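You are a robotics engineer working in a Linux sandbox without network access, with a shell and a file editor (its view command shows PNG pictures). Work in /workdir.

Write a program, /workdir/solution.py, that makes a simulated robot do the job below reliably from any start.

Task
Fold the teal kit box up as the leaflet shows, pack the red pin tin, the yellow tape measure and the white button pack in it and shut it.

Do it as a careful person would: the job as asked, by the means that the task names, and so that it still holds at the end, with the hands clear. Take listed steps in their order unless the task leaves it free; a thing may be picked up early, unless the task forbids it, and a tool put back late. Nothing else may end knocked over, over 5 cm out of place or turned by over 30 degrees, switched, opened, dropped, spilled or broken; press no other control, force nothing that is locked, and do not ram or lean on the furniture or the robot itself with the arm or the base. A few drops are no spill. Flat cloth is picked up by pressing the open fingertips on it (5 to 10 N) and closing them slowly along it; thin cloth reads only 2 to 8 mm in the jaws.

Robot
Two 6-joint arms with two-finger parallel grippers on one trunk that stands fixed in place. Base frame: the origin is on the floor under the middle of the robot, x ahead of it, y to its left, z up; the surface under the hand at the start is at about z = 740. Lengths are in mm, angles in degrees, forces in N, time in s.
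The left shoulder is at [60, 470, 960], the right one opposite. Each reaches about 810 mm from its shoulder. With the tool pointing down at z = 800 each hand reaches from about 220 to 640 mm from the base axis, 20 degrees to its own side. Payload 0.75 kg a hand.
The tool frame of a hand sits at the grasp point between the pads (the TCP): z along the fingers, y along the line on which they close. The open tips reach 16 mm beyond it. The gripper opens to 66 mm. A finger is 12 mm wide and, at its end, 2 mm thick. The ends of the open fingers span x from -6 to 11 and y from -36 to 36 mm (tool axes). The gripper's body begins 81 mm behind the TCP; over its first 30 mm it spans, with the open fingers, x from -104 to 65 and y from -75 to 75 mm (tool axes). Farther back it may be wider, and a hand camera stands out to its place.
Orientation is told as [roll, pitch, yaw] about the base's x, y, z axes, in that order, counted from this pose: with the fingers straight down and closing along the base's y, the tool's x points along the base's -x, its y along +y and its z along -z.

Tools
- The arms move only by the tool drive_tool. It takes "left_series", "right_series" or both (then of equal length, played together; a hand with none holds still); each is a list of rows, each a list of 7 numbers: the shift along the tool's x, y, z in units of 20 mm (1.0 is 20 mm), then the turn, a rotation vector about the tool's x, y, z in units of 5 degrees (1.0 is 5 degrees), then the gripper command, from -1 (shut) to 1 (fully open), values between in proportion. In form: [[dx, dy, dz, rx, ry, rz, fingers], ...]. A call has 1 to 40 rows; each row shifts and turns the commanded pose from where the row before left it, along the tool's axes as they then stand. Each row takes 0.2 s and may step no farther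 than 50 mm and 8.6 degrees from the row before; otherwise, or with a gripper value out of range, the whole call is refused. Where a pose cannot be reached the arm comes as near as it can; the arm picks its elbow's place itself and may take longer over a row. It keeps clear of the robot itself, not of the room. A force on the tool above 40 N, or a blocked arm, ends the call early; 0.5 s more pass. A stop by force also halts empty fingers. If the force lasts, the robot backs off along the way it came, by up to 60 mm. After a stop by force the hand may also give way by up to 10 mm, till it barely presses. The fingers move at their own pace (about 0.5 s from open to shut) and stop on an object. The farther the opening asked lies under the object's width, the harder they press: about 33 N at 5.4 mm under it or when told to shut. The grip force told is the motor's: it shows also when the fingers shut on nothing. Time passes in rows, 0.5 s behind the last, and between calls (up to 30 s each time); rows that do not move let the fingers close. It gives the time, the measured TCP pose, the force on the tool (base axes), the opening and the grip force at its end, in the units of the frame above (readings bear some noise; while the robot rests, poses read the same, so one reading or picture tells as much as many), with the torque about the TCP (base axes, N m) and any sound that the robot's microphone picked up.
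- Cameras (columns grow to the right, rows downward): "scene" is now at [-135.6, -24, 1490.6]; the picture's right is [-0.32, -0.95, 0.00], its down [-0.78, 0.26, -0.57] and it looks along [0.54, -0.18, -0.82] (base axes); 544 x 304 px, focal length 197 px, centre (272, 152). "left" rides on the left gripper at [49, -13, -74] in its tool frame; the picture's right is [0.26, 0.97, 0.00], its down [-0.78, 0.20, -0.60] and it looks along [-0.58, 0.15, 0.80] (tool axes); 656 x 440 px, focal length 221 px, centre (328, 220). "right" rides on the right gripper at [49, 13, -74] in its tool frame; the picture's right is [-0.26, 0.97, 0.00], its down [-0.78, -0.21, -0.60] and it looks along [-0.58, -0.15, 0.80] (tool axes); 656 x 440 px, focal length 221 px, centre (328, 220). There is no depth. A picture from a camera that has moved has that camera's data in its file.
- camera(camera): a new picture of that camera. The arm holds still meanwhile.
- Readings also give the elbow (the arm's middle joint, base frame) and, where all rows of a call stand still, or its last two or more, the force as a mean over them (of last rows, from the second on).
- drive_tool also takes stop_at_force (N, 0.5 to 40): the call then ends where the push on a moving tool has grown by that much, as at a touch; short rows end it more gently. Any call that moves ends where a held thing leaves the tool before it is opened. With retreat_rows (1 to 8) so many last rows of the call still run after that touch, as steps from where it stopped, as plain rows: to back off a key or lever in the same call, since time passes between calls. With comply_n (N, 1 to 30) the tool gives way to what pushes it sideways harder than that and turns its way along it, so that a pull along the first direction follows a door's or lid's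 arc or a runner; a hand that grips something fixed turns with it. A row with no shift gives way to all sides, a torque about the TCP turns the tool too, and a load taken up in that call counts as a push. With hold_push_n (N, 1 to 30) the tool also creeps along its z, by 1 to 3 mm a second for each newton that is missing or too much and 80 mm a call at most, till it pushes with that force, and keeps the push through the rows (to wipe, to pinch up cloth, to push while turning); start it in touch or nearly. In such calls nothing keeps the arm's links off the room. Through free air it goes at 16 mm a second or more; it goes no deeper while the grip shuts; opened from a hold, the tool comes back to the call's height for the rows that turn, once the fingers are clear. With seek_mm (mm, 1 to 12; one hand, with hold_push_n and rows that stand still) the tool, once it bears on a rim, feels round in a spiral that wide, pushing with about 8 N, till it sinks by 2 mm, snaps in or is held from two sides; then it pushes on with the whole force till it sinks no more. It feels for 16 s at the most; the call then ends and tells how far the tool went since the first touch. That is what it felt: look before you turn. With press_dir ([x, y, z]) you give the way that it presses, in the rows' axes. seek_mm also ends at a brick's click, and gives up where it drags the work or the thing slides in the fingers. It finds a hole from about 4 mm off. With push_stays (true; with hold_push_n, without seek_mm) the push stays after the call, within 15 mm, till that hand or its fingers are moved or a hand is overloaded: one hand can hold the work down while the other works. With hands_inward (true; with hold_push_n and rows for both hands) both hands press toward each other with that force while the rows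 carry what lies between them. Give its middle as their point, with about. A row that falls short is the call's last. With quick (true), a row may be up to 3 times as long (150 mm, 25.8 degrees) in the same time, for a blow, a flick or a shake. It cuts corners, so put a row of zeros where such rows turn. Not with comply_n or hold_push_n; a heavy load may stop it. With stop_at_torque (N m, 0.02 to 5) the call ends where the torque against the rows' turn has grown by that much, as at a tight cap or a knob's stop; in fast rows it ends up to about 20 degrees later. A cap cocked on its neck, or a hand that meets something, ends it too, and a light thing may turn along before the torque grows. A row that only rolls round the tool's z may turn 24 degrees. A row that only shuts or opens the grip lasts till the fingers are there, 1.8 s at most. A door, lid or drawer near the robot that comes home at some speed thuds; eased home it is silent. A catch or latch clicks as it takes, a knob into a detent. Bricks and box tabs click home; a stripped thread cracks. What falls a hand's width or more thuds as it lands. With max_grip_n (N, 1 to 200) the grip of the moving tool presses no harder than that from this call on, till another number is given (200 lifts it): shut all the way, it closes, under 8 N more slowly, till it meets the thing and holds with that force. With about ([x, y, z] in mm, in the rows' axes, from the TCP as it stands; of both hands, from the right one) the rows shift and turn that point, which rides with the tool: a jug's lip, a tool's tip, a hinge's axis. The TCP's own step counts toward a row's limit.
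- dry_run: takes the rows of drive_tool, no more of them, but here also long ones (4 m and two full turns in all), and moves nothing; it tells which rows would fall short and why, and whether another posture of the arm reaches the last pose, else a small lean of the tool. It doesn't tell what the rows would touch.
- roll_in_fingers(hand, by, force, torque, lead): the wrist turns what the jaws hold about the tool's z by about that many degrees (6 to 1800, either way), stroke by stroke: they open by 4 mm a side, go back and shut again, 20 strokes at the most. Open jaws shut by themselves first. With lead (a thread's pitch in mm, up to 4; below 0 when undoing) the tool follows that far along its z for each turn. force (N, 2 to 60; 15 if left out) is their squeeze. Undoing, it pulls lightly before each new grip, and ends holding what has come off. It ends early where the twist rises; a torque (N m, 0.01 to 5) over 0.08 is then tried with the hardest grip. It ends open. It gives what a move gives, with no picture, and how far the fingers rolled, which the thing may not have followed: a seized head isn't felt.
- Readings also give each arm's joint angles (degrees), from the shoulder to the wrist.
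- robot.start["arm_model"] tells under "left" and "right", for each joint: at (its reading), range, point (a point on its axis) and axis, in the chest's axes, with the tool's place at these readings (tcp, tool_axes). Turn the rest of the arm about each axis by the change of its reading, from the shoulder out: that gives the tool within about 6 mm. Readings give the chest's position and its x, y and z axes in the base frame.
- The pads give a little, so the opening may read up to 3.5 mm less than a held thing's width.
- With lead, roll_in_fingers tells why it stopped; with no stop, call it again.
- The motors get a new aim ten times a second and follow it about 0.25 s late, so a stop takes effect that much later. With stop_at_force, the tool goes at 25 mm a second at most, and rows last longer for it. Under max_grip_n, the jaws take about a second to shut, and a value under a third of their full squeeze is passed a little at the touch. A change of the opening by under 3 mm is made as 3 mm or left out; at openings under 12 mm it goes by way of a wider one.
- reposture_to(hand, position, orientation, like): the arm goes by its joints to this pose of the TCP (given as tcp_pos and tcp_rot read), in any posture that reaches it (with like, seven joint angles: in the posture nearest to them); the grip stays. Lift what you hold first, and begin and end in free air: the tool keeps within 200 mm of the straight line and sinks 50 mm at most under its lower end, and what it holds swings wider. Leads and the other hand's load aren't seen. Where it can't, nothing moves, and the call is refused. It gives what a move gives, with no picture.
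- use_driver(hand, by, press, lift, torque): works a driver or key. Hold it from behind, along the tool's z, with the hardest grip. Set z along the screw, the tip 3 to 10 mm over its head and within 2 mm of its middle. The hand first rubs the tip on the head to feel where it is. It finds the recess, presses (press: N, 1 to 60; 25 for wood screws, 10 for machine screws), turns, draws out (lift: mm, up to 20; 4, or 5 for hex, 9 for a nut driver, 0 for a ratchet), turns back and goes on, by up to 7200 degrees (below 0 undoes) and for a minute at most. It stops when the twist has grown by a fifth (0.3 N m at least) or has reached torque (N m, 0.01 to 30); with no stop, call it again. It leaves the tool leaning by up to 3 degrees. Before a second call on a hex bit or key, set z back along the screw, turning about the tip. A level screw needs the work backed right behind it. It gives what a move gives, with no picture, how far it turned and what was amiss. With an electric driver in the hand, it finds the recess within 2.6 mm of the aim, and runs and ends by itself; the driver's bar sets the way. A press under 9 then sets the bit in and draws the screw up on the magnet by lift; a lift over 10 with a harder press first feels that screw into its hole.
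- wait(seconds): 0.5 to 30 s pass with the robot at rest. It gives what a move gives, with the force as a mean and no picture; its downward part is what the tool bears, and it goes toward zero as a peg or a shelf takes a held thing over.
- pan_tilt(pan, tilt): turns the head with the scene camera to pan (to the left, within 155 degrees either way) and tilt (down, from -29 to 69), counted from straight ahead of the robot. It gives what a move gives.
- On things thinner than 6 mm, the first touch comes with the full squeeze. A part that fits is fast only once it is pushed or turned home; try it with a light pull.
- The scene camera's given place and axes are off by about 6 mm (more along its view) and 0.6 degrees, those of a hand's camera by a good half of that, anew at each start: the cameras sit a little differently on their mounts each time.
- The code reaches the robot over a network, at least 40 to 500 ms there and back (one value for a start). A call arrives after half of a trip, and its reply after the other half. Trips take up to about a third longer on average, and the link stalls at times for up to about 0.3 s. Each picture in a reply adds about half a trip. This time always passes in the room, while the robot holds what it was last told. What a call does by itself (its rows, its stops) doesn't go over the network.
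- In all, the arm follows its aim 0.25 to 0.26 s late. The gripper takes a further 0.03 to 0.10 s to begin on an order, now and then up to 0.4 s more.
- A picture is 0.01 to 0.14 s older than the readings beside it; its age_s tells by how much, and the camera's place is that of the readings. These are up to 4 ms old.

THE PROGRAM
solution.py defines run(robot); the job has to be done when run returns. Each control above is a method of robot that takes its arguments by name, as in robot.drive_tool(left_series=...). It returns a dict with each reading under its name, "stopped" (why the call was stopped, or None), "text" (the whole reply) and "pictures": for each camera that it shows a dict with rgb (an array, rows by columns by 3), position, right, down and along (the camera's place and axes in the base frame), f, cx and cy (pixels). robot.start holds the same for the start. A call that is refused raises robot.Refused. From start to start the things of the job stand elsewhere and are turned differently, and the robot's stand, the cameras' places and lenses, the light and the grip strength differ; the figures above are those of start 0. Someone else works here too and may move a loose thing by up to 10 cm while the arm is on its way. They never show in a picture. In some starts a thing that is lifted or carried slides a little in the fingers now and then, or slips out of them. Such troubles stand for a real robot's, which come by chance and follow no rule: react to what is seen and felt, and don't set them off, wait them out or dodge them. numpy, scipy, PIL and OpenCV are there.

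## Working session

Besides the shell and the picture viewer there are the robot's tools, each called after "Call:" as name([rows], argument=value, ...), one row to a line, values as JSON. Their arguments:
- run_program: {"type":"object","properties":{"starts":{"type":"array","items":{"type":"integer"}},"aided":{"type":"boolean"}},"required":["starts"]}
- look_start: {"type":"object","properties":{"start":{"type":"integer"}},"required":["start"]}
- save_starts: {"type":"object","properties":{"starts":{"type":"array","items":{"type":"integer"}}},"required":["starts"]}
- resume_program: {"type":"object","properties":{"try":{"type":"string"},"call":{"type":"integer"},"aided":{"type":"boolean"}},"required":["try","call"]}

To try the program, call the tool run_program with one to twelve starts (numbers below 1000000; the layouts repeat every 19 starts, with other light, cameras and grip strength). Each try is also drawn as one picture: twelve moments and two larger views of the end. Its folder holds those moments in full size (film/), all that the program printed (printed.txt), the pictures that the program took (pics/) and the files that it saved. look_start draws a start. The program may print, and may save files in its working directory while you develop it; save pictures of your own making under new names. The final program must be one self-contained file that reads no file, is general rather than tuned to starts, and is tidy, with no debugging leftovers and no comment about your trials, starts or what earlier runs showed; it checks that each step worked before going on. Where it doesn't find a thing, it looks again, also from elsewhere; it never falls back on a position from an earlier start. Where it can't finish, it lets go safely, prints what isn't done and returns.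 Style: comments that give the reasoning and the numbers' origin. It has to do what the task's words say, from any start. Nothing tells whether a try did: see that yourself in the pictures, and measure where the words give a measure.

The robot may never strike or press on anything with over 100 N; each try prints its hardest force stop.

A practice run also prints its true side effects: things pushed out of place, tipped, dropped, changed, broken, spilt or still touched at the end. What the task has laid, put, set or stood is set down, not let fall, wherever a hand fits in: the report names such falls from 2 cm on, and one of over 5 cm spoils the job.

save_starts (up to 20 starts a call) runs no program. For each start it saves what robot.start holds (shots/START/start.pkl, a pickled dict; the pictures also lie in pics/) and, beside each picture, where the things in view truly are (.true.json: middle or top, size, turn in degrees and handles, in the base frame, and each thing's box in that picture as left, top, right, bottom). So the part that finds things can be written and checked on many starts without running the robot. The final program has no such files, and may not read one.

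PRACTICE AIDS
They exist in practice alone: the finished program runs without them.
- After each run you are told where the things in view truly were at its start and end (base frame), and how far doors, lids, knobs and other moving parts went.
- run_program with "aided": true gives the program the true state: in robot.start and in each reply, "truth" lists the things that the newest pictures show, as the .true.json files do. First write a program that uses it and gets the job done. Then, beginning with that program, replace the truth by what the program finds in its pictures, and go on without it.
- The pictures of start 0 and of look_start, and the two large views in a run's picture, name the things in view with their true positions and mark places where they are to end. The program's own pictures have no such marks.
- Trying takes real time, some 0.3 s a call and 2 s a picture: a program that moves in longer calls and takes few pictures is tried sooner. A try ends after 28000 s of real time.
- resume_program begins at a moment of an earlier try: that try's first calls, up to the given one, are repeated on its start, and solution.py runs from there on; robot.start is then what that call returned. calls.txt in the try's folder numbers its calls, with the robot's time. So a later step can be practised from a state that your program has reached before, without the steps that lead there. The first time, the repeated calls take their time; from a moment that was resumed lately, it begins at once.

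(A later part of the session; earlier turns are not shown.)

```bash
cd /workdir/dev; cat src/b_vision.py
```

```text
# ---------------------------------------------------------------------------------------------
# Seeing. The box is found by fitting the edges of its model to the pictures.
# ---------------------------------------------------------------------------------------------
# What a pixel shows: nothing that tells, something dark (the robot, or deep shade), the room, a face of
# the card, the brown of one of its cut rims, or card that is already accounted for.
UNSEEN, DARK, ROOM, TEAL, BROWN, KNOWN = range(6)
# The corners of a finger's end in the tool frame, with y counted from its own face (measured on the gripper).
FINGER = np.array([(-0.4, 0, 16.5), (9, 0, 16.5), (9, 2.3, 17.2), (14.6, 13.7, -10), (18, 20, -24), (20, 4, -40), (-19, 5, -35)])


class View:
    """One picture; of a hand's camera, with that hand's joint readings, its opening and the camera's mount."""

    def __init__(self, name, picture, q=None, opening=None, mount=None):
        self.name, self.q, self.opening = name, q, opening
        self.f, self.centre = picture['f'], vec(picture['cx'], picture['cy']) - 0.5
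        self.given = (np.array(picture['position'], float),
                      np.array([picture['right'], picture['down'], picture['along']], float).T)
        self.rgb = np.asarray(picture['rgb'])
        self.height, self.width = self.rgb.shape[:2]
        red, green, blue = cv2.split(self.rgb.astype(np.float32))
        # Teal lacks red. The ratio tells card from table in any light; the difference places an edge.
        self.excess = (green + blue) / 2 - red
        red, green, blue = (cv2.GaussianBlur(band, (0, 0), 0.8) + 12 for band in (red, green, blue))
        self.kind = np.where(np.maximum(np.maximum(red, green), blue) < 84, DARK, ROOM).astype(np.uint8)
        self.kind[green + blue > 2.64 * red] = TEAL
        # A rim is at most 12 px wide; wider brown is the board or the room.
        brown = (red > 1.3 * blue).astype(np.uint8)
        self.kind[brown > cv2.dilate(cv2.erode(brown, np.ones((13, 13))), np.ones((19, 19)))] = BROWN
        # The fingers mirror the teal, so they are blanked out by their shape.
        for s in (1, -1) if mount else ():
            hull = cv2.convexHull(np.round(self.project(mount, (FINGER + Y * opening / 2) * [1, s, 1])).astype(np.int32))
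            cv2.polylines(cv2.fillConvexPoly(self.kind, hull, UNSEEN), [hull], True, UNSEEN, 5)
        self.kind[[0, -1]] = self.kind[:, [0, -1]] = UNSEEN
        self.rim = cv2.GaussianBlur(np.maximum(-self.excess, 0) * (self.kind == BROWN), (0, 0), 1.8)

    def project(self, camera, points):
        local = (points - camera[0]) @ camera[1]
        return self.f * local[..., :2] / np.maximum(local[..., 2:], 1e-3) + self.centre

    def depth(self, camera, points):
        return (points - camera[0]) @ camera[1][:, 2]

    def on_plane(self, camera, pixels, z):
        rays = np.concatenate([(pixels - self.centre) / self.f, np.ones_like(pixels[..., :1])], -1) @ camera[1].T
        return camera[0] + rays * (z - camera[0][2]) / np.minimum(rays[..., 2:], -1e-3)

    def sample(self, image, pixels, outside=0.0):
        return map_coordinates(np.asarray(image, np.float32), [pixels[..., 1], pixels[..., 0]], order=1, cval=outside)

    def nearest(self, image, pixels):
        column = np.clip(pixels[..., 0] + 0.5, 0, self.width - 1).astype(np.int32)
        return image.take(np.clip(pixels[..., 1] + 0.5, 0, self.height - 1).astype(np.int32) * self.width + column)

    def from_above(self, camera, image, z):
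        """The image as a map of the plane at height z, on the cells of GRID; 0 where it isn't seen."""
        points = np.dstack([GRID, np.full(GRID.shape[:2], z)])
        return self.sample(image, self.project(camera, points)) * (self.depth(camera, points) > 20)

    def normals(self, camera, points, along, outward):
        """Where points of an edge show, and the picture's direction across the edge to its outer side."""
        at = self.project(camera, points)
        tangent = self.project(camera, points + along) - at
        normal = tangent[:, ::-1] * [1, -1] / np.maximum(np.linalg.norm(tangent, axis=1, keepdims=True), 1e-6)
        side = np.sum((self.project(camera, points + outward) - at) * normal, axis=1, keepdims=True)
        return at, normal * np.where(side < 0, -1, 1)

    def peaks(self, at, normal, reach, profile):
        """Looks across an edge, within reach pixels, for the peak of profile(pixels, step outward), which gives
        a strength and whether it may count there. Gives the peak's strength and its place."""
        offsets = np.arange(-reach - 1.5, reach + 1.6, 0.5)
        strength, allowed = profile(at[:, None] + normal[:, None] * offsets[:, None], normal[:, None])
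        score = strength * allowed * (1 - 0.4 * (offsets / (reach + 1.5)) ** 2)
        best = score[:, 3:-3].argmax(1)[:, None] + 3
        near = best + np.arange(-3, 4)
        weight = np.take_along_axis(strength, near, 1)
        weight = np.maximum(weight - 0.4 * weight[:, 3:4], 0) + 1e-9
        shift = (weight * offsets[near]).sum(1) / weight.sum(1)
        return np.take_along_axis(score, best, 1)[:, 0], at + normal * shift[:, None]

    def fall(self, image, pixels, step):
        return np.nan_to_num(self.sample(image, pixels - step, np.nan) - self.sample(image, pixels + step, np.nan))


CELL = 4.0
GRID = np.dstack(np.meshgrid(np.arange(-60, 900, CELL), np.arange(-640, 720, CELL), indexing='ij'))


def along_outline(corners, spacing, height):
    """Points along an anticlockwise outline at some height, and the outward direction at each."""
    corners, points, outward = np.array(corners, float), [], []
    for a, b in zip(corners, np.roll(corners, -1, 0)):
        span, along = length(b - a) - 4, unit(b - a)
        count = max(1, int(span / spacing))
        points += [[*(a + along * t), height] for t in 2 + (np.arange(count) + 0.5) * span / count]
        outward += [[along[1], -along[0], 0]] * count
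    return np.array(points), np.array(outward)


def edge_samples(name):
    """Points along a panel's outline in the blank's frame, the outward direction there, and whether that is a cut rim."""
    (points, outward), cut = along_outline(PANELS[name].outline, 4, CARD / 2), True
    for part in PANELS.values():
        if part.parent and name in (part.name, part.parent):
            cut = cut & (np.abs((points - part.crease) @ part.outward) > 1)
    return points, outward, cut


EDGES = {name: edge_samples(name) for name in PANELS}


def first_hit(box, origin, targets):
    """How far along the ray to each target (as a share of its length) the first panel is met."""
    nearest = np.full(len(targets), np.inf)
    for name, panel in PANELS.items():
        p, R = box.frame(name)
        start, rays = (origin - p) @ R, (targets - origin) @ R
        sides = np.roll(panel.outline, -1, 0) - panel.outline
        inward = sides[:, ::-1] * [-1, 1]
        for height in (0, CARD):
            share = (height - start[2]) / np.where(np.abs(rays[:, 2]) < 1e-9, 1e-9, rays[:, 2])
            met = start[:2] + rays[:, :2] * share[:, None]
            inside = np.all(met @ inward.T >= np.sum(panel.outline * inward, axis=1), axis=1) & (share > 0)
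            nearest = np.where(inside, np.minimum(nearest, share), nearest)
    return nearest


class Outline:
    """The edge points of a box's model that a camera should see: where the teal should end, and the middles of the rims."""

    def __init__(self, view, camera, box):
        parts = []
        for name, (middle, out, cut) in EDGES.items():
            p, R = box.frame(name)
            eye = (camera[0] - p) @ R - middle
            face, facing = Z * CARD / 2 * np.sign(eye[:, 2:]), np.sum(eye * out, 1, keepdims=True) > 0
            # Where the card's edge faces the camera the outline is that of its far face, else of its near one.
            outer = np.where(facing, -face, face)
            parts.append(([name] * len(middle), middle, middle + np.where(cut[:, None], face, outer), cut & facing[:, 0],
                          p + (middle + outer) @ R.T, p + (middle + face) @ R.T, np.cross(Z, out) @ R.T, (out + outer) @ R.T))
        names, middle, teal_end, rim, points, near, along, outward = map(np.concatenate, zip(*parts))
        at, normal = view.normals(camera, points, along, outward)
        depth = view.depth(camera, points)
        keep = (depth > 25) & (view.nearest(view.kind, at) != UNSEEN)
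        # A ray just outside the edge shows what lies behind it: nothing of the box, or a farther panel.
        beside = np.c_[(at + 2.5 * normal - view.centre) / view.f, np.ones(len(at))] * depth[:, None]
        behind = np.full(len(at), -np.inf)
        behind[keep] = (first_hit(box, camera[0], camera[0] + beside[keep] @ camera[1].T) - 1) * depth[keep]
        width = rim * np.sum((at - view.project(camera, near)) * normal, 1)
        faces, rims = (behind == np.inf) | (behind > 10) & (width > 2.5), (behind > 10) & (width > 1.5)
        self.names, self.flat = np.r_[names[faces], names[rims]], np.vstack([teal_end[faces], middle[rims]])
        self.normal = np.vstack([normal[faces], normal[rims]])
        self.is_rim = np.arange(len(self.names)) >= faces.sum()
        self.by_rim = np.r_[rims[faces], rims[rims]]


class Matches:
    """Edge points of the box's model, paired with the places where a picture shows them."""

    def __init__(self, view, camera, box, reach):
        outline = Outline(view, camera, box)
        self.view, self.names, self.flat, rim = view, outline.names, outline.flat, outline.is_rim
        self.groups = [(name, self.names == name) for name in set(self.names)]
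        at = view.project(camera, self.points(box))

        def teal_ends(pixels, step):
            # A dark neighbour may be a finger in front of the card, so it only counts where a rim is due, with its dark flutes.
            outside = view.nearest(view.kind, pixels + 2.5 * step)
            beyond = (outside == ROOM) | (outside == BROWN) | (outside == DARK) & outline.by_rim[~rim, None]
            return view.fall(view.excess, pixels, step), beyond & (view.nearest(view.kind, pixels - 2.5 * step) == TEAL)

        faces = view.peaks(at[~rim], outline.normal[~rim], reach, teal_ends)
        rims = view.peaks(at[rim], outline.normal[rim], reach, lambda pixels, _: (view.sample(view.rim, pixels), 1))
        keep = np.r_[faces[0] > 10, rims[0] > 6]
        # How many points could have been found: those that do not lie in the dark on either side.
        sides = [view.nearest(view.kind, at + outline.normal * shift) for shift in (-4, 4)]
        self.due = np.sum(keep | (np.minimum(*sides) > DARK) & ~rim)
        self.found, self.normal = np.vstack([faces[1], rims[1]])[keep], outline.normal[keep]
        self.names, self.flat = self.names[keep], self.flat[keep]
        self.groups = [(name, rows[keep]) for name, rows in self.groups]

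    def points(self, box):
        points = np.zeros_like(self.flat)
        for name, rows in self.groups:
            p, R = box.frame(name)
            points[rows] = p + self.flat[rows] @ R.T
        return points

    def misses(self, camera, box):
        return np.sum((self.view.project(camera, self.points(box)) - self.found) * self.normal, axis=1)

    def slopes(self, camera, box):
        """How the misses change with the box's place and creases, and with a shift and a turn of the camera."""
        points = self.points(box)
        local = (points - camera[0]) @ camera[1]
        shift = np.c_[self.normal, -np.sum(self.normal * local[:, :2], 1) / local[:, 2]] * self.view.f / local[:, 2:] @ camera[1].T
        turn = np.radians(np.cross(points, shift))

        def about(point):
            return turn - np.radians(np.cross(point, shift))

        columns = [shift[:, 0], shift[:, 1], about(box.origin)[:, 2]]
        for name in CREASES:
            p, R = box.frame(name)
            columns.append(about(p + R @ PANELS[name].crease) @ R @ PANELS[name].axis * np.isin(self.names, hanging_on(name)))
        return np.column_stack(columns), -np.c_[shift, about(camera[0])]


def robust_fit(misses, spread, start, scale, slopes=None):
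    """Least squares in which the pixel misses count less beyond scale, while each unknown is drawn
    to zero as its spread says. Gives the unknowns and their standard errors."""
    x = start.copy()
    for _ in range(4):
        miss = misses(x)
        if slopes is None:
            rates = np.column_stack([(misses(x + 0.01 * step) - miss) / 0.01 for step in np.eye(len(x))])
        else:
            rates = slopes
        # Neighbouring edge points err together, so each counts as if it were good to 1.5 px only.
        weight = 1 / (1 + (miss / scale) ** 2) / max(1.5, scale) ** 2
        normal = (rates.T * weight) @ rates + np.diag(spread ** -2.0)
        step = np.linalg.solve(normal, (rates.T * weight) @ miss + x / spread ** 2)
        x -= step
        if np.abs(step).max() < 0.02:
            break
    return x, np.sqrt(np.diag(np.linalg.inv(normal)))


def moved(camera, x):
    return camera[0] + x[:3], turn_by(x[3:6]) @ camera[1]


def search_blank(maps, yaws):
    """Slides the flat blank over a map that is positive on card and negative on bare table."""
    size, best = 181, (-np.inf, None)
    for yaw in yaws:
        box = Box(dict(x=0, y=0, yaw=yaw))
        shape = np.zeros((size, size), np.float32)
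        for panel in PANELS.values():
            corners = np.array([box.at(u, v)[1::-1] for u, v in panel.outline]) / CELL + size // 2
            cv2.fillPoly(shape, [np.round(corners).astype(np.int32)], 1)
        shape -= (cv2.dilate(shape, np.ones((9, 9))) - shape) * 1.5
        score = cv2.filter2D(maps.astype(np.float32), -1, shape, borderType=cv2.BORDER_CONSTANT)
        cell = np.unravel_index(score.argmax(), score.shape)
        if score[cell] > best[0]:
            best = (score[cell], Box(dict(x=GRID[cell][0], y=GRID[cell][1], yaw=yaw)))
    return best


def card_map(view, camera):
    return view.from_above(camera, (view.kind == TEAL) * 1.0 - (view.kind == ROOM), TABLE + CARD)


def finger_edges(opening):
    """Points on the outlines of both fingers near their ends (tool frame, measured on the gripper)."""
    lines = [((9.0, 0.1, 16.5), (-0.4, 0.0, 16.5), 0.2, 0.8, 6), ((-0.4, 0.0, 16.5), (-19.0, 5.1, -35), 0.04, 0.9, 16),
             ((9.0, 2.26, 17.2), (14.57, 13.72, -10), 0.06, 0.9, 14)]
    points, along, outward = [], [], []
    for s in (1, -1):
        for a, b, first, last, count in lines:
            a, b = [(vec(*end) + Y * opening / 2) * [1, s, 1] for end in (a, b)]
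            on = a + (b - a) * np.linspace(first, last, count)[:, None]
            points.append(on)
            along.append(np.tile(unit(b - a), (count, 1)))
            outward.append((on - vec(0, s * (opening / 2 + 3), 0)) / 20)
    return map(np.vstack, (points, along, outward))


def find_mount(views):
    """How a hand's camera sits on its mount, from where the open fingers show in its pictures."""
    hand = views[0].name
    points, along, outward = finger_edges(views[0].opening)

    def mount(shift):
        return Calibration(hand, np.r_[np.zeros(9), shift, np.zeros(3)]).mount()

    # The fingers stand still in the picture while the room moves, so the brightest of all views is clean.
    bright = np.max([view.rgb.max(2) for view in views], axis=0).astype(np.float32)
    light = np.log(bright + 30)
    view = views[0]
    _, normal = view.normals(mount(np.zeros(3)), points, along, outward)
    span = np.arange(-8, 8.1, 1.0)
    shifts = np.stack(np.meshgrid(span, span, span), -1).reshape(-1, 1, 3)
    at = view.project(mount(np.zeros(3)), points - shifts)
    contrast = np.clip(view.sample(light, at + 2 * normal) - view.sample(light, at - 2 * normal), 0, 0.6)
    shift = shifts[contrast.sum(1).argmax(), 0]
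    for reach in (3, 2):
        size, found = view.peaks(view.project(mount(shift), points), normal, reach, lambda *line: (-view.fall(bright, *line), 1))
        good = size > 15
        shift, _ = robust_fit(lambda x: 4 * np.sum(((view.project(mount(x), points) - found) * normal)[good], 1),
                              np.full(3, 3.0), shift, 2.0)
    return shift


def place_camera(view, camera, box):
    """Where a camera truly is, as the flat blank shows it, starting from a rough place."""
    _, seen = search_blank(card_map(view, camera), box['yaw'] + np.arange(-10, 10.1, 2.5))
    turn = box.R @ seen.R.T
    start = np.r_[box.origin + turn @ (camera[0] - seen.origin) - camera[0], turn_of(turn)]
    best = None
    for x in (start, np.zeros(6)):
        for reach in (16, 12, 8, 5, 3, 2):
            matches = Matches(view, moved(camera, x), box, reach)
            x, _ = robust_fit(lambda x: matches.misses(moved(camera, x), box), np.r_[[12.0] * 3, [3.5] * 3], x, reach / 3)
        count = np.sum(np.abs(matches.misses(moved(camera, x), box)) < 0.7)
        if best is None or count > best[0]:
            best = (count, matches)
    return best


def calibrate(views, box):
    """Finds both arms' calibrations and the flat blank's place from pictures of the blank."""
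    mounts = {hand: find_mount([view for view in views if view.name == hand]) for hand in HANDS}
    base = {hand: np.r_[np.zeros(9), mounts[hand], np.zeros(3)] for hand in HANDS}
    spread = Calibration.SPREAD.copy()
    spread[9:12] = 0.35

    def unpack(x):
        cals = {hand: Calibration(hand, base[hand] + x[15 * i:15 * i + 15]) for i, hand in enumerate(HANDS)}
        cameras = [cals[view.name].camera(view.q) if view.name in cals else moved(view.given, x[30:36])
                   for view in views]
        return cals, cameras, box.but({key: box[key] + d for key, d in zip(PLACE, x[36:])})

    def misses(x):
        _, cameras, placed = unpack(x)
        return np.concatenate([m.misses(camera, placed) for m, camera in zip(matches, cameras)])

    spread = np.r_[spread, spread, [5.0] * 3, [0.5] * 3, 30, 30, 10]
    x = np.zeros(39)
    matches = [place_camera(view, camera, box)[1] for view, camera in zip(views, unpack(x)[1])]
    for scale in (20, 8, 3):
        x, _ = robust_fit(misses, spread, x, scale)
    for reach in (5, 3, 2):
        _, cameras, placed = unpack(x)
        matches = [Matches(view, camera, placed, reach) for view, camera in zip(views, cameras)]
        x, _ = robust_fit(misses, spread, x, reach / 3)
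    cals, cameras, placed = unpack(x)
    return cals, x[30:36], placed, [m.misses(camera, placed) for m, camera in zip(matches, cameras)]
```

```bash
cd /workdir/dev; for f in spy.py truth.py variant.py r.py stub.py all.sh build.sh lg sec; do echo "=== $f"; cat $f; done
```

```text
=== spy.py


# ------------------------------- development only -------------------------------
import pickle, glob, time, sys, types, traceback
np.set_printoptions(suppress=True, precision=1, linewidth=200)
T0 = time.time()
LOG = open('log.txt', 'w')
def log(*a): print(*a, file=LOG, flush=True)
SHORT = {'left side': 'near', 'right side': 'far', 'left front ear': 'near front ear', 'right front ear': 'far front ear', 'left back ear': 'near back ear',
         'right back ear': 'far back ear', 'front wall': 'front', 'wall top': 'top', 'inner wall': 'inner', 'back wall': 'back', 'lid': 'lid', 'left lid wing': 'near wing', 'right lid wing': 'far wing'}
ABBR = {'far': 'F', 'near': 'N', 'front': 'fr', 'top': 'to', 'inner': 'in', 'back': 'ba', 'lid': 'li', 'tuck': 'tu', 'far wing': 'Fw', 'near wing': 'Nw', 'far front ear': 'Ff', 'near front ear': 'Nf', 'far back ear': 'Fb', 'near back ear': 'Nb'}
class Spy:
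    def __init__(s, robot, n=0):
        s.robot = robot; s.start = robot.start; s.Refused = robot.Refused; s.n = n; s.truth = robot.start.get('truth'); s.last = robot.start; s.bad = 0; s.known = {}; s.things = {}; s.shown = {}; s.note()
    def __getattr__(s, name):
        def call(**kw):
            r = getattr(s.robot, name)(**kw); s.n += 1; s.truth = r.get('truth', s.truth); s.note()
            if 'left_tcp_pos' in r: s.last = r
            if r.get('t', 0) > VARIANT.get('limit', 1e9) or time.time() - T0 > VARIANT.get('wall', 1e9): raise RuntimeError('time cap')
            extra = [l for l in r['text'].split('\n') if not l.startswith(('t:', 'left_', 'right_', 'chest', 'left joints', 'right joints', 'head', 'taken', 'stops so far'))]
            if extra: log('   !', s.n, str(extra)[:220])
            return r
        return call
    def note(s):
        for t in s.truth or []:
            s.things[t['name']] = t
            if t['name'] == 'teal kit box': s.known.update(x=t['centre'][0], y=t['centre'][1], yaw=t['yaw'], z=t['centre'][2], tilt=t['tilt'])
            elif 'now' in t and t['name'].startswith('teal'): s.known[SHORT.get(t['name'][13:], 'tuck')] = t['now']
    def state(s): return {k: v for k, v in s.known.items() if k not in ('z', 'tilt')}
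    def brief(s, full=False):
        out = [f'{ABBR.get(k, k)}={v:g}' for k, v in s.known.items() if (abs(v) > .5 and (k != 'z' or v > 742) if full else abs(v - s.shown.get(k, 0)) >= 1)]
        s.shown.update({k: v for k, v in s.known.items() if full or abs(v - s.shown.get(k, 0)) >= 1}); return ' '.join(out)
JOB = None
def who():
    skip = ('play', 'spy_play', 'move', 'fly', 'follow', 'who', '<listcomp>', '<dictcomp>', 'spy_look', 'look')
    return next(f'{f.name}' for f in traceback.extract_stack()[::-1] if f.name not in skip)
_play = Body.play
def spy_play(self, paths, free=False, **options):
    done = _play(self, paths, free, **options); box = JOB.box if JOB else None; parts = []
    for h in paths:
        a = self.arms[h]; R = box.R if box else np.eye(3)
        parts.append(f"{h[0]} {np.round(box.local(a.pose.p) if box else a.pose.p).astype(int)} e{(a.pose.p - a.goal.p + a.ahead) @ R} F{np.round(a.force @ R).astype(int)} o{a.opening:.0f} g{self.reply[h + '_gripper_force']:.0f}")
    log(' ', self.robot.n, who(), *parts, '|', self.robot.brief()); return done
Body.play = spy_play
PICS = []
_look = Body.look
def spy_look(self, name):
    view = _look(self, name)
    PICS.append(dict(n=self.robot.n, name=name, q=view.q, opening=view.opening, truth=dict(self.robot.known), things=dict(self.robot.things), who=[f.name for f in traceback.extract_stack()[-5:-1]], prior=JOB.box.state if JOB and JOB.box else None,
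                     cal={h: a.cal.values for h, a in self.arms.items()}, arms={h: (a.q, a.opening) for h, a in self.arms.items()}, scene_error=self.scene_error, frame=getattr(JOB, 'frame', None), asked=getattr(JOB, 'asked', None)))
    return view
Body.look = spy_look
def timed(cls, name, show=lambda *a: ''):
    f = getattr(cls, name)
    def g(self, *a, **k):
        t = time.process_time(); log(f'>{name}', *[x for x in a if isinstance(x, (str, int, float, np.ndarray))]); r = f(self, *a, **k)
        if show(r) != '': log(f'<{name}', show(r), f'cpu {time.process_time() - t:.1f}')
        return r
    setattr(cls, name, g)
timed(Placer, 'best_placing', lambda r: str(r)); timed(Folder, 'stroke'); timed(Folder, 'lift'); timed(Tray, 'push_ear'); timed(Tray, 'roll_front'); timed(Tray, 'crease_front'); timed(Lid, 'raise_back'); timed(Lid, 'push_shut'); timed(Packer, 'pack')
_choose = Placer.choose
def spy_choose(self, step):
    r = _choose(self, step); log('  margin', step.__qualname__.split('.')[0], round(r[0], 1)); return r
Placer.choose = spy_choose
def _mod():
    m = types.ModuleType('solmod'); sys.modules['solmod'] = m
    for k, v in list(globals().items()):
        if isinstance(v, type) and v.__module__ in (__name__, 'solmod', 'builtins') and k[0].isupper(): v.__module__ = 'solmod'; setattr(m, k, v)
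def save(job, name):
    _mod(); body = job.body; r, rep = body.robot, body.reply; body.robot = None; body.reply = {k: v for k, v in rep.items() if k != 'pictures'}
    pickle.dump((r.n, r.known, r.things, job), open(f'ck_{name}.pkl', 'wb')); body.robot = r; body.reply = rep; log('CHECKPOINT', name, 'call', r.n, 't', rep['t'], r.brief(True))
def job_from(robot, run, name):
    global JOB
    _mod(); n, known, things, JOB = pickle.load(open(glob.glob(f'/workdir/runs/{run}*/ck_{name}.pkl')[0], 'rb'))
    JOB.body.robot = Spy(robot, n); JOB.body.robot.known = {**known, **JOB.body.robot.known}; JOB.body.robot.things = {**things, **JOB.body.robot.things}; return JOB
def to_seen(job, p, yaw):
    """true frame -> the frame of the calibration"""
    true, seen = job.frame; d = seen[2] - true[2]
    return (rot(Z, d) @ (vec(p[0], p[1], 0) - true * [1, 1, 0]) + seen * [1, 1, 0])[:2], yaw + d
=== truth.py
def true_observe(self, *hands):
    r = self.body.robot
    for h in hands: self.body.look(h)
    if len(hands) != 1: self.body.look('scene')
    st = r.state(); p, yaw = to_seen(self, (st['x'], st['y']), st['yaw'])
    self.box = self.box.but(st).placed((*p, yaw)); log('   ->', r.n, r.brief(True))
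    if 'box leaflet' in r.things:
        t = r.things['box leaflet']; p, yaw = to_seen(self, vec(*t['centre']) - rot(Z, t['yaw'] + 90) @ X * 96, t['yaw'] + 90); self.leaflet = Leaflet(p, yaw)
    elif self.leaflet is None: self.leaflet = Leaflet((max(self.box['x'] + 151, 474), 140), 0)
    if 'notions board' not in r.things and self.board is None: self.board = Board((450, -240), 0)
    if 'notions board' in r.things:
        t = r.things['notions board']; self.board = Board(*to_seen(self, t['centre'], t['yaw']))
Room.observe = true_observe
def true_things(self):
    self.body.look('right'); self.things = {}
    for name in SIZES:
        if name not in self.body.robot.things: self.body.look('scene')
        t = self.body.robot.things[name]; p, yaw = to_seen(self, t['centre'], t['yaw']); self.things[name] = Thing(name, (*p, t['foot_top_z'][0]), yaw)
        log('   thing', name, t['centre'], t['yaw'], t['tilt'])
Room.find_things = true_things
def begin(robot):
    global JOB
    JOB = job = Job(Body(Spy(robot))); misses = job.survey(); st = job.body.robot.state()
    job.frame = (vec(st['x'], st['y'], st['yaw']), job.box.placing)
    log('SURVEY', *job.frame, [(len(r), np.median(abs(r)).round(2).item()) for r in misses]); [log(a.cal.values) for a in job.arms.values()]
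    job.observe(); return job
def layout_of(robot):
    t = next(t for t in robot.start['truth'] if t['name'] == 'teal kit box')
    return int(np.argmin(length(np.load('/workdir/dev/trueposes.npy')[:, :3] - [*t['centre'][:2], t['yaw']])))
def stages(job, first='fold_sides', last=None):
    names = ['fold_sides', 'fold_ears', 'lock_front', 'fold_flaps', 'stand_back', 'pack_all', 'shut']
    for name in names[names.index(first):names.index(last) + 1 if last else None]:
        try:
            getattr(job, name)(); save(job, name)
        except Exception as e:
            log(traceback.format_exc()); print('failed in', name, repr(e)[:70], round(job.body.reply['t']))
            if 'time cap' in repr(e): break
            try:
                for h in HANDS: job.let_go(h, 60)
                job.observe(*HANDS)
            except Exception: log(traceback.format_exc()); break
        finally: pickle.dump(PICS, open('pics.pkl', 'wb'))
    print(job.body.robot.brief(True), 'wall', round(time.time() - T0))
=== variant.py
VARIANT = dict(side=(170, 200, 20), tries=2, tuck=(48, 42, 115), limit=1650, wall=7400, G=16)
=== r.py
def run(robot):
    try: job = begin(robot)
    except Exception as e: log(traceback.format_exc()); pickle.dump(PICS, open('pics.pkl', 'wb')); return print('survey failed', repr(e))
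    stages(job)
=== stub.py
# kinematic dry run of the whole job: python3 stub.py STARTS...
import os, sys, pickle, json, glob, time
os.makedirs('/tmp/off', exist_ok=True); os.chdir('/tmp/off')
exec(open('/workdir/solution.py').read())
TP = np.load('/workdir/dev/trueposes.npy')
class Kin:
    Refused = Exception
    def __init__(s, n):
        s.start = pickle.load(open(f'/workdir/shots/{n}/start.pkl', 'rb')); s.pose = {h: read_pose(s.start, h) for h in HANDS}; s.open = {h: 66 for h in HANDS}; s.t = 0; s.pics = 0
        s.start['truth'] = [t for f in glob.glob(f'/workdir/shots/{n}/pics/*.true.json') for t in json.load(open(f))['things']]
    def reply(s):
        r = dict(stopped=None, text='t: 0', t=s.t)
        for h, (p, R) in s.pose.items():
            r.update({h + '_tcp_pos': p, h + '_tcp_rot': Rotation.from_matrix(R @ FINGERS_DOWN).as_euler('xyz', degrees=True), h + '_opening': s.open[h], h + '_contact_force': np.zeros(3), h + '_gripper_force': 5})
        return r
    def drive_tool(s, **kw):
        for h in HANDS:
            for row in kw.get(h + '_series', []):
                p, R = s.pose[h]; s.pose[h] = (p + R @ np.array(row[:3]) * 20, R @ turn_by(np.array(row[3:6]) * 5)); s.open[h] = (row[6] + 1) * 33
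                assert length(np.array(row[:3])) <= 2.5 and length(np.array(row[3:6])) <= 1.72
        s.t += 0.2 * len(kw.get('left_series', kw.get('right_series'))) + 0.7
        return s.reply()
    def camera(s, camera): s.pics += 1; return {**s.reply(), 'pictures': s.start['pictures']}
def give(self, q, pose): return _give(self, q, pose) * (np.ndim(q) > 1)
_give = Arm.give; Arm.give = give
def observe(self, *hands):
    self.body.looked = True; self.body.robot.robot.pics += len(hands)
    if self.box['inner'] == 103: self.body.heard += 'click'; self.box = self.box.but(far=89, near=89)
    for w in ('far wing', 'near wing', 'tuck', 'far', 'near'):
        if self.box[w] == 85: self.box = self.box.but({w: 91})
Room.observe = observe
_slide = Placer.slide
def slide(self, placing): self.slides.append((who(), np.round(placing).astype(int).tolist())); _slide(self, placing)
Placer.slide = slide
for n in map(int, sys.argv[1:]):
    LOG = open(f'log{n}.txt', 'w'); t0 = time.time()
    robot = Kin(n); JOB = job = Job(Body(Spy(robot))); job.slides = []
    for a in job.arms.values(): a.lag[:] = 0; a.learn = lambda b: None
    job.box = Box(dict(zip(('x', 'y', 'yaw'), TP[n][:3]))); job.frame = (job.box.placing,) * 2
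    T = job.body.robot.things
    T.setdefault('box leaflet', dict(centre=(632, 147, 0) if n == 16 else (max(TP[n][0] + 247, 570), 140, 0), yaw=-90))
    if 'notions board' not in T: T['notions board'] = dict(centre=(vec(*T['red pin tin']['centre']) + T['white button pack']['centre']) / 2, yaw=T['red pin tin']['yaw'] - 3)
    t = T['box leaflet']; job.leaflet = Leaflet(vec(*t['centre']) - rot(Z, t['yaw'] + 90) @ X * 96, t['yaw'] + 90)
    t = T.get('notions board'); job.board = Board(t['centre'], t['yaw'])
    for k in SIZES:
        if k not in T: T[k] = dict(centre=2 * vec(*t['centre']) - next(T[o]['centre'] for o in SIZES if o in T and o[0] != 'y') if k[0] != 'y' else t['centre'], yaw=t['yaw'], tilt=0, foot_top_z=[749, 769])
    for h in HANDS[::-1]: job.body.fly(h, job.PARK[h])
    save = lambda *a: None
    try: stages(job)
    except Exception as e: print('ERR', repr(e))
    print(n, 'foot', round(job.leaflet.foot[0]), 'calls', job.body.robot.n, 't', round(robot.t), 'pics', robot.pics, 'cpu', round(time.time() - t0), np.round(TP[n][:3]), [s[1] for s in job.slides])
=== all.sh
cd /workdir/dev; (python3 stub.py 0 1 2 3 4 5 6 7 8 16 > /tmp/a.txt 2>&1 &  python3 stub.py 9 10 11 12 13 14 15 17 18 > /tmp/b.txt 2>&1; wait); cat /tmp/a.txt /tmp/b.txt | grep -v '^x=\|^done' | cut -c1-250 | sed 's/, /,/g'
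=== build.sh
#!/bin/bash
cd /workdir/dev; cat src/*.py "$@" > ../solution.py; python3 -m py_compile ../solution.py
=== lg
#!/bin/bash
d=$(ls -d /workdir/runs/${1:-}* | tail -1); echo $d; sed 's/  */ /g; s/\[ /[/g; s/ \]/]/g' $d/log.txt | cut -c1-${2:-260}; tail -c 1500 $d/printed.txt
=== sec
#!/bin/bash
# sec RUNDIR_SUFFIX from-regex lines width
sed 's/  */ /g; s/\[ /[/g; s/ \]/]/g' $(ls -d /workdir/runs/$1* | tail -1)/log.txt | awk -v n=${3:-30} "/$2/{f=1} f&&c<n{print; c++}" | sed 's/\.\([] ]\)/\1/g' | cut -c1-${4:-130}
```

```bash
cd /workdir/dev; ls ../runs | tail -14 | tr '\n' ' '; echo; ./sec 052_start31 '>roll_front' 42 150; for d in ../runs/052_*; do echo $(basename $d) $(grep -c '>roll_front' $d/log.txt) $(grep -c click $d/log.txt) $(cat $d/printed.txt | tr '\n' ' ' | cut -c1-260); done
```

```text
052_start34 052_start35 052_start36 052_start37 052_start39 052_start40 052_start42 052_start47 052_start48 053_start19 053_start21 054_start19 054_start42 055_start42 
>roll_front 16
 288 roll_front r [1 -157 76] e[1.2 1.9 2.1] F[1 0 2] o66 g0 | 
 289 roll_front r [1 -157 75] e[1 1.6 0.9] F[0 0 2] o66 g0 | 
 290 roll_front r [0 -112 36] e[-0.3 -0.6 -0.7] F[-7 -4 3] o66 g0 | 
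 291 roll_front r [1 -100 28] e[0.9 -0.1 0] F[-7 -5 4] o66 g0 | 
 292 roll_front r [2 -92 44] e[2 1 0.7] F[0 -2 -6] o66 g0 | fr=28
 293 roll_front r [2 -86 52] e[2.3 -3 -3.8] F[0 -3 -6] o66 g1 | fr=39.1
 294 roll_front r [2 -78 62] e[2.1 -4.4 -2.3] F[1 -3 -6] o66 g1 | fr=58.5 Ff=82.9
 295 roll_front r [1 -63 69] e[1.4 -1.6 1.1] F[-5 -8 2] o66 g1 | z=742 Nf=90.7 fr=82.7 F=80.7 Ff=88
 296 roll_front r [-1 -58 59] e[-0.5 3 6.6] F[7 3 -2] o46 g1 | z=741 in=4.3 Nf=104.4 N=79.4 to=58.7 fr=90.9 F=82.5 Ff=99
 297 roll_front r [0 -57 51] e[-0.4 0.9 3.3] F[-8 -10 7] o45 g0 | in=17.7 Nf=109 N=83.3 to=64.9 F=84.5
 298 roll_front r [1 -56 43] e[0.5 0.5 -0.1] F[-6 -9 10] o45 g0 | in=19.3 N=90.7 to=80.8 F=88.8
 299 roll_front r [-4 -59 47] e[-3.6 0.2 -6.3] F[7 3 -6] o49 g2 | in=9.2 Nf=91.6 N=86.3 to=77.1 fr=85.7 F=87.2 Ff=89.2
 300 roll_front r [-3 -55 46] e[-2.7 0.8 -1.1] F[-6 -7 4] o49 g0 | in=10.5 Nf=97.8 N=87.9 to=81 fr=90.6 Ff=95.8
 301 roll_front r [-2 -57 35] e[-2.4 -1.4 -5.5] F[-5 -6 4] o46 g0 | in=17.8 Nf=92.4 N=90.3 to=97.8 F=90.3 Ff=92.3
 302 roll_front r [-3 -56 32] e[-2.5 1.3 -3.8] F[-8 -11 6] o43 g1 | in=27.5 Ff=91.2
 303 roll_front r [-2 -59 30] e[-2.1 1.3 3.8] F[-1 -2 6] o37 g7 | in=35.5 Nf=91.1
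 ! 304 ['stopped in row 2 (right hand): the held thing left the tool; the commanded pose is now the measured one']
 305 roll_front r [-3 -63 11] e[-7.9 -0.4 -11.5] F[10 12 -4] o29 g5 | x=425 z=742 in=59.6 Nf=89.8 Ff=89.8
 306 roll_front r [-3 -64 11] e[-3.1 -0.1 -1.5] F[8 9 -1] o28 g5 | z=741
 307 roll_front r [-5 -71 13] e[2.4 2.5 6.9] F[8 10 -2] o8 g32 | x=422 y=61 z=742 in=107.7 N=88.5 to=72.5 F=88.5
 308 roll_front r [-2 -76 16] e[3 -4.9 3.2] F[7 8 -4] o44 g0 | in=99.9 to=79.2 fr=89.5
 309 roll_front r [-3 -75 82] e[2.2 -4 3.7] F[2 1 -3] o54 g0 | 
 310 lock_front r [1 -178 131] e[1.4 -2.6 5.6] F[8 3 -2] o64 g0 | 
 -> 311 x=422 y=61 yaw=7 in=99.5 Nf=89.6 N=88.7 to=79.5 fr=89.5 Nb=76 F=88.7 Ff=89.6 Fb=75.4
 ! 312 ['heard: click, click']
 312 press_ridge r [-1 -53 66] e[-0.9 1.6 0.6] F[-6 -4 3] o0 g26 | 
 313 press_ridge r [-3 -54 54] e[-3.2 0.2 -1.5] F[-3 -3 12] o0 g25 | z=741 to=80.5
 314 press_ridge r [-3 -55 53] e[-3.2 -0.1 -3] F[2 2 22] o0 g25 | z=742 in=88.9 to=90.3
 315 let_go r [-3 -55 75] e[0.1 0.2 -2.5] F[7 4 -5] o0 g26 | z=741
 316 lock_front r [-2 -174 125] e[-2 0.6 0.3] F[-2 1 -4] o66 g0 | 
 317 let_go l [14 47 107] e[9.9 -7.7 29.9] F[3 -4 -4] o0 g18 | z=742
 -> 320 x=422 y=61 yaw=7 in=88.3 Nf=89.6 N=89.3 to=90.9 fr=89.4 Nb=76 F=89.3 Ff=89.6 Fb=75.4
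CHECKPOINT lock_front call 320 t 643.0 x=422 y=61 yaw=7 in=88.3 Nf=89.6 N=89.3 to=90.9 fr=89.4 Nb=76 F=89.3 Ff=89.6 Fb=75.4
 margin strokes_on 12.0
 321 go r [-136 -379 242] e[2.1 -0.6 2.1] F[6 3 0] o66 g0 | 
 322 go l [112 203 105] e[11.8 -1.8 23.3] F[-2 1 0] o66 g0 | 
 -> 323 x=422 y=61 yaw=7 in=88.3 Nf=89.6 N=89.3 to=90.9 fr=89.4 Nb=76 F=89.3 Ff=89.6 Fb=75.4
 margin strokes_on 12.0
>lift far wing left -205
 324 lift l [110 195 36] e[9.4 -10.5 24.2] F[0 1 1] o63 g0 | 
 325 lift l [104 198 21] e[3.8 -7.1 9.6] F[-2 1 2] o63 g0 | 
052_start31 1 1 failed in stand_back Failed('there is no room on the table for the next step') 1194 failed in shut Failed('the lid does not stay shut') 1492 x=366 y=-225 yaw=-6 in=88.1 Nf=89.6 N=89.3 to=91.1 fr=89.4 Nb=75.8 ba=2.5 F=89.3 Nw=88.3 Ff=89.6 li=4.8 Fb=75.1 Fw=89.9
052_start32 0 0 failed in lock_front Failed('there is no room on the table for the next step') 638 failed in pack_all Failed('the right hand cannot bring the yellow tape measure into the b 1341 failed in shut Failed('there is no room on the table for the next step') 1348 x=42
052_start33 1 1 failed in stand_back Failed('there is no room on the table for the next step') 1400 failed in shut RuntimeError('time cap') 1648 x=288 y=-266 yaw=-12 fr=89.5 F=88.9 to=84.3 ba=1.9 N=88.9 Ff=89.6 in=94.9 Fb=74.3 Nb=75.5 li=5.7 Fw=91.5 Nw=88.6 tu=60.1 Nf=89.6 wa
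052_start34 0 0 failed in fold_sides Failed('the right arm does not reach [330. 171. 829.]') 302 failed in fold_ears Failed('the near back ear does not stay folded') 520 failed in lock_front Failed('the front wall does not lock') 764 failed in fold_flaps Failed('the right han
052_start35 2 0 failed in lock_front Failed('the front wall does not lock') 981 failed in pack_all RuntimeError('time cap') 1650 x=394 y=65 yaw=-5 in=55.2 to=58.7 Nf=89.8 N=84.1 fr=51.4 Ff=87.3 Nb=79.1 ba=37.8 F=84.8 Nw=89.7 li=10.6 Fw=92.5 tu=48 Fb=79.5 wall 6278
052_start36 2 0 failed in lock_front Failed('the front wall does not lock') 1009 failed in stand_back RuntimeError('time cap') 1647 x=313 y=20 yaw=-12 F=82.1 Fb=78.3 Ff=81.5 ba=17.9 fr=42.8 to=54.3 in=59.4 N=81.7 Fw=90.7 li=-0.6 tu=61.4 Nb=75.9 Nw=90.1 Nf=82.3 wall 6342
052_start37 0 0 failed in fold_ears Failed('there is no room on the table for the next step') 504 failed in lock_front Failed('the front wall does not lock') 766 failed in shut Failed('the lid does not stay shut') 1519 x=307 y=-13 yaw=-10 F=73.5 Ff=-5 fr=4.1 to=20.9 in=-0.6 F
052_start39 0 0 failed in fold_ears Failed('there is no room on the table for the next step') 407 failed in lock_front Failed('there is no room on the table for the next step') 432 failed in fold_flaps Failed('the far wing flap does not come off the table') 746 failed in stan
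052_start40 1 0 failed in lock_front Failed('the right arm does not reach [391. 24. 796.]') 716 failed in pack_all Failed('the right hand cannot bring the white button pack into the box 1404 failed in shut Failed('the lid does not stay shut') 1619 x=275 y=-103 yaw=-1 N=79.2
052_start42 0 0 failed in fold_sides Failed('the right hand was stopped on its way') 371 failed in fold_ears Failed('the right hand was stopped on its way') 385 failed in lock_front Failed('the right hand was stopped on its way') 398 failed in fold_flaps Failed('the right han
052_start47 1 1 failed in stand_back Failed('there is no room on the table for the next step') 1531 failed in pack_all RuntimeError('time cap') 1649 x=358 y=87 yaw=-10 fr=89.6 N=88.5 Nf=89.8 to=76 in=103 ba=2.4 Nb=74.2 F=88.5 Ff=89.8 Fb=75 li=17.6 Fw=90.4 tu=48.3 Nw=88.4 wall
052_start48 1 0 failed in fold_sides Failed('there is no room on the table for the next step') 323 failed in fold_ears Failed('the near back ear does not stay folded') 561 failed in lock_front Failed('there is no room on the table for the next step') 790 failed in fold_flaps
```

```bash
cd /workdir/dev; for s in 35 36; do ./sec 052_start$s '>roll_front' 52 125 | grep -v margin | awk 'NR>11' | cut -c1-125; done
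```

```text
 339 roll_front r [1 -74 63] e[0.8 -1.3 -1.3] F[-1 -6 -4] o66 g0 | z=742 fr=65.6 Ff=85.3
 340 roll_front r [1 -60 70] e[0.8 1.7 1.7] F[-5 -9 3] o66 g1 | z=741 to=57.4 Nf=99.4 fr=91.2 Ff=98.6 F=83.1
 341 roll_front r [-1 -62 56] e[-0.9 -0.9 4.2] F[-3 -5 3] o46 g0 | in=3.3 to=64.8 Nf=97.3 N=83.6 fr=89.6 Ff=97.3
 342 roll_front r [-1 -58 47] e[-0.5 0.1 -1] F[-2 -8 5] o46 g0 | y=118 in=10.8 to=79 Nf=98.8 N=87.4 fr=90.8 Ff=98.9 F=87.4
 343 roll_front r [-2 -57 37] e[-2.1 -1.1 -6.3] F[-1 -7 4] o46 g0 | in=12.3 to=96.5 Nf=93.8 N=90.8 Ff=93.2 F=90.3
 344 roll_front r [-3 -60 49] e[-3.4 -0.8 -4.6] F[5 4 -5] o50 g2 | in=6.8 to=74.7 Nf=89.5 fr=88.1 Ff=90.4 F=87.6
 345 roll_front r [-1 -55 49] e[-0.7 1 1.9] F[-4 -8 2] o50 g0 | to=81 fr=90.5 Ff=93
 346 roll_front r [-3 -56 36] e[-2.9 -0 -4] F[-3 -8 5] o46 g0 | in=14.3 to=97.8 Ff=91.8 F=90.3
 347 roll_front r [-3 -56 32] e[-2.8 0.7 -3.4] F[-7 -14 6] o43 g5 | in=26.4 Ff=90.2
 348 roll_front r [-2 -58 32] e[-2.3 1.6 6.3] F[5 9 6] o39 g7 | in=30.4
 349 roll_front r [2 -60 20] e[2.4 2.3 1.9] F[2 1 2] o28 g2 | x=375 y=121 yaw=5 in=54.1
 350 roll_front r [-6 -60 6] e[-5.8 3.2 -6.9] F[8 12 0] o30 g1 | in=59
 351 roll_front r [-5 -70 7] e[6.1 -1.5 9] F[6 10 1] o9 g24 | y=122 in=108.4 to=71.8 F=88.4
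 352 roll_front r [-3 -68 16] e[2.6 2 9.4] F[-6 -11 1] o44 g0 | to=69.7
 353 roll_front r [-6 -70 67] e[-0.5 -0.3 -4.8] F[1 2 -4] o54 g0 | 
 354 lock_front r [-1 -175 128] e[-1 -0.4 3.3] F[5 5 -2] o66 g0 | 
 -> 355 x=375 y=122 yaw=5 in=108.2 to=69.7 Nf=89.6 N=89.9 fr=89.8 Ff=89.6 Nb=78.9 F=88.3 Fb=75.9
 356 press_ridge r [2 -53 63] e[1.9 1.3 -2.4] F[-3 -3 2] o0 g19 | 
 357 press_ridge r [1 -54 61] e[0.7 0.3 -4] F[7 6 -4] o0 g18 | 
 358 press_ridge r [0 -54 65] e[0.4 0.4 -0.9] F[6 5 -4] o0 g19 | 
 359 press_ridge r [-2 -56 54] e[-2.1 -1.2 -1.5] F[-6 -7 13] o0 g19 | 
 360 press_ridge r [-2 -56 54] e[-2.1 -1.4 -1.6] F[4 2 21] o0 g19 | 
 361 press_ridge r [-2 -56 54] e[-2 -1.7 -1.7] F[6 8 27] o0 g19 | in=107.2
 362 let_go r [-6 -57 78] e[-4.2 -0.8 -1.2] F[6 6 -5] o0 g19 | y=121
 363 lock_front r [-7 -175 126] e[-6.7 -0.4 0.5] F[2 1 -4] o66 g0 | 
 364 let_go l [-7 47 77] e[-2.4 1.3 -0.4] F[4 -2 -4] o0 g2 | 
 -> 367 x=375 y=121 yaw=5 in=107.2 to=70 Nf=89.6 N=89.9 fr=89.7 Ff=89.6 Nb=78.9 F=88.3 Fb=75.9
>best_placing
<best_placing [378 100 5] cpu 2.8
 368 go l [5 199 74] e[3.6 3.7 -0.1] F[4 -3 -2] o0 g2 | 
 369 go r [-46 29 70] e[-2.2 -0.3 -4.7] F[-7 -12 0] o0 g18 | 
 -> 372 x=375 y=121 yaw=5 in=107.2 to=70 Nf=89.6 N=89.9 fr=89.7 Ff=89.6 Nb=78.9 F=88.3 Fb=75.9
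 373 slide l [3 194 13] e[1.7 -1.5 -0.3] F[1 -2 3] o0 g2 | 
 374 slide l [2 195 14] e[0.3 -0.5 0.4] F[4 -3 -3] o0 g2 | 
 375 slide r [-42 28 14] e[1.9 -1.3 -1.3] F[0 1 3] o0 g19 | 
 376 slide r [-42 33 16] e[1.7 4.4 0.7] F[7 11 -4] o0 g19 | 
 377 slide r [-45 30 14] e[-1.2 1.4 -1.4] F[7 14 -4] o0 g19 | 
 378 slide r [-43 29 14] e[1 -0 -1.5] F[5 10 -4] o0 g18 | 
 379 slide l [1 195 4] e[-0.1 -0.3 0.6] F[-5 1 20] o0 g3 r [-43 30 5] e[0.7 0.9 -0.2] F[-4 -8 11] o0 g19 | x=376
 380 slide l [5 175 4] e[1 1.5 0.7] F[-4 9 18] o0 g2 r [-38 2 5] e[2.3 -4.9 0] F[4 11 5] o0 g19 | x=383 y=101
 402 roll_front r [0 -58 50] e[-0.3 -0 2.2] F[-6 -13 11] o45 g0 | F=85 to=67.2 in=18.5 N=83.3 Nf=119.7
 403 roll_front r [1 -56 48] e[1.1 0.4 4.3] F[-5 -12 14] o45 g0 | F=86.8 to=72 in=23.4 N=89.2 Nf=122.4
 404 roll_front r [-3 -59 46] e[-3 0.4 -7.4] F[5 2 -4] o49 g1 | Ff=92.4 fr=88.2 to=74 in=11.2 N=85.3 Nf=100.4
 405 roll_front r [-2 -58 44] e[-2.1 -1.3 -2.7] F[-4 -9 4] o49 g0 | F=88.1 Ff=95.9 fr=90.7 to=81.2 in=14.4 N=88.9 Nf=103.4
 406 roll_front r [-2 -56 37] e[-2.1 -0.3 -3.5] F[-3 -8 8] o46 g0 | F=89.5 Ff=93.3 to=91.3 in=23.1 N=91.6 Nf=97.4
 407 roll_front r [-6 -56 29] e[-5.6 1 -6] F[-6 -10 4] o43 g1 | Ff=90.8 fr=89.4 to=98 in=32.4 Nf=92.1
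 ! 408 ['stopped in row 2 (right hand): the held thing left the tool; the commanded pose is now the measured one']
 409 roll_front r [-5 -59 26] e[-8.7 -0.8 -7.8] F[7 12 -2] o35 g4 | Ff=89.6 in=42.3
 ! 410 ['stopped in row 3 (right hand): the held thing left the tool; the commanded pose is now the measured one']
 411 roll_front r [-8 -61 13] e[-11.7 2.5 -4.4] F[4 8 1] o32 g0 | x=362 y=107 in=55.9 Nf=89.9
 412 roll_front r [-8 -60 13] e[-8.3 3.5 -0.2] F[-2 -2 8] o28 g4 | y=108 in=59.8
 413 roll_front r [-15 -66 14] e[-1.1 1.6 4.5] F[7 12 -2] o9 g33 | x=355 y=110 z=742 F=88.4 fr=90.4 to=71.4 in=108.8 N=88.4
 414 roll_front r [-21 -66 16] e[-6 0.3 2.4] F[4 5 -3] o45 g0 | to=69.9
 415 roll_front r [-20 -67 79] e[-5.1 -1.4 0.3] F[-1 0 -3] o54 g0 | 
 416 lock_front r [-5 -174 131] e[-5.1 0.9 6.3] F[6 4 -2] o64 g0 | 
 -> 417 x=355 y=110 yaw=8 F=88.4 Fb=77.8 Ff=89.6 fr=89.8 to=69.9 in=108.4 N=88.4 Fw=0.9 Nb=75.4 Nf=89.6
 418 press_ridge r [-7 -51 66] e[-6.7 3.6 0.4] F[-5 -5 3] o0 g26 | 
 419 press_ridge r [-1 -53 66] e[-1.2 1.3 0.2] F[4 5 -2] o0 g26 | 
 420 press_ridge r [-2 -55 55] e[-1.9 -0.7 -0.9] F[-6 -8 15] o0 g26 | y=111 z=741
 421 press_ridge r [-2 -55 55] e[-2.2 -0.8 -0.9] F[-1 -2 24] o0 g26 | 
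 422 press_ridge r [-2 -56 55] e[-2.5 -1 -0.7] F[8 6 32] o0 g25 | z=742
 423 let_go r [-5 -55 78] e[-2.1 0.4 -2.1] F[6 5 -5] o0 g26 | x=354 y=110
 424 lock_front r [-1 -176 125] e[-0.7 -1 -0] F[0 0 -4] o66 g0 | 
 425 let_go l [11 40 97] e[5 -8.8 20.7] F[2 -2 -5] o0 g4 | x=356 y=109
 -> 428 x=356 y=109 yaw=8 F=88.3 Fb=78 Ff=89.6 fr=89.8 to=69.8 in=108.2 N=88.3 Fw=0.9 Nb=75.4 Nf=89.6
 429 go l [10 45 39] e[10.4 -11.3 22.4] F[1 -2 2] o0 g4 | 
 430 go l [8 50 28] e[8.1 -7 11.9] F[1 0 2] o0 g4 | 
 431 go l [0 53 21] e[0.1 -4.1 4.6] F[0 0 1] o0 g3 | 
 432 go l [0 55 18] e[-0.3 -1.6 1.5] F[-1 -1 2] o0 g4 | 
 433 go l [0 56 17] e[-0.3 -0.2 0.5] F[-3 0 3] o0 g4 | 
 434 press l [-1 55 6] e[-1.3 -1.6 -0.4] F[-2 2 19] o0 g4 | z=741
>roll_front 22
 435 roll_front r [-3 -122 108] e[-2.7 1.2 -1.4] F[-1 0 1] o66 g0 | 
 436 roll_front r [0 -123 110] e[-0.1 0.4 0.6] F[6 4 -3] o66 g0 | 
 437 roll_front r [0 -71 77] e[0.2 0.5 1] F[-6 -4 3] o66 g0 | 
 438 roll_front r [1 -60 68] e[0.8 -0.2 -0.4] F[-6 -6 2] o66 g0 | 
 439 roll_front r [2 -60 67] e[2.1 0.6 -0.7] F[7 1 -4] o66 g0 | 
 440 roll_front r [-1 -60 68] e[-1.2 0.6 0] F[8 3 -4] o66 g0 | 
 441 roll_front r [-2 -60 69] e[-2.3 1 0.6] F[5 3 -4] o66 g0 | 
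 442 roll_front r [-2 -61 67] e[-2 0.3 -0.7] F[2 2 -5] o66 g0 | 
```

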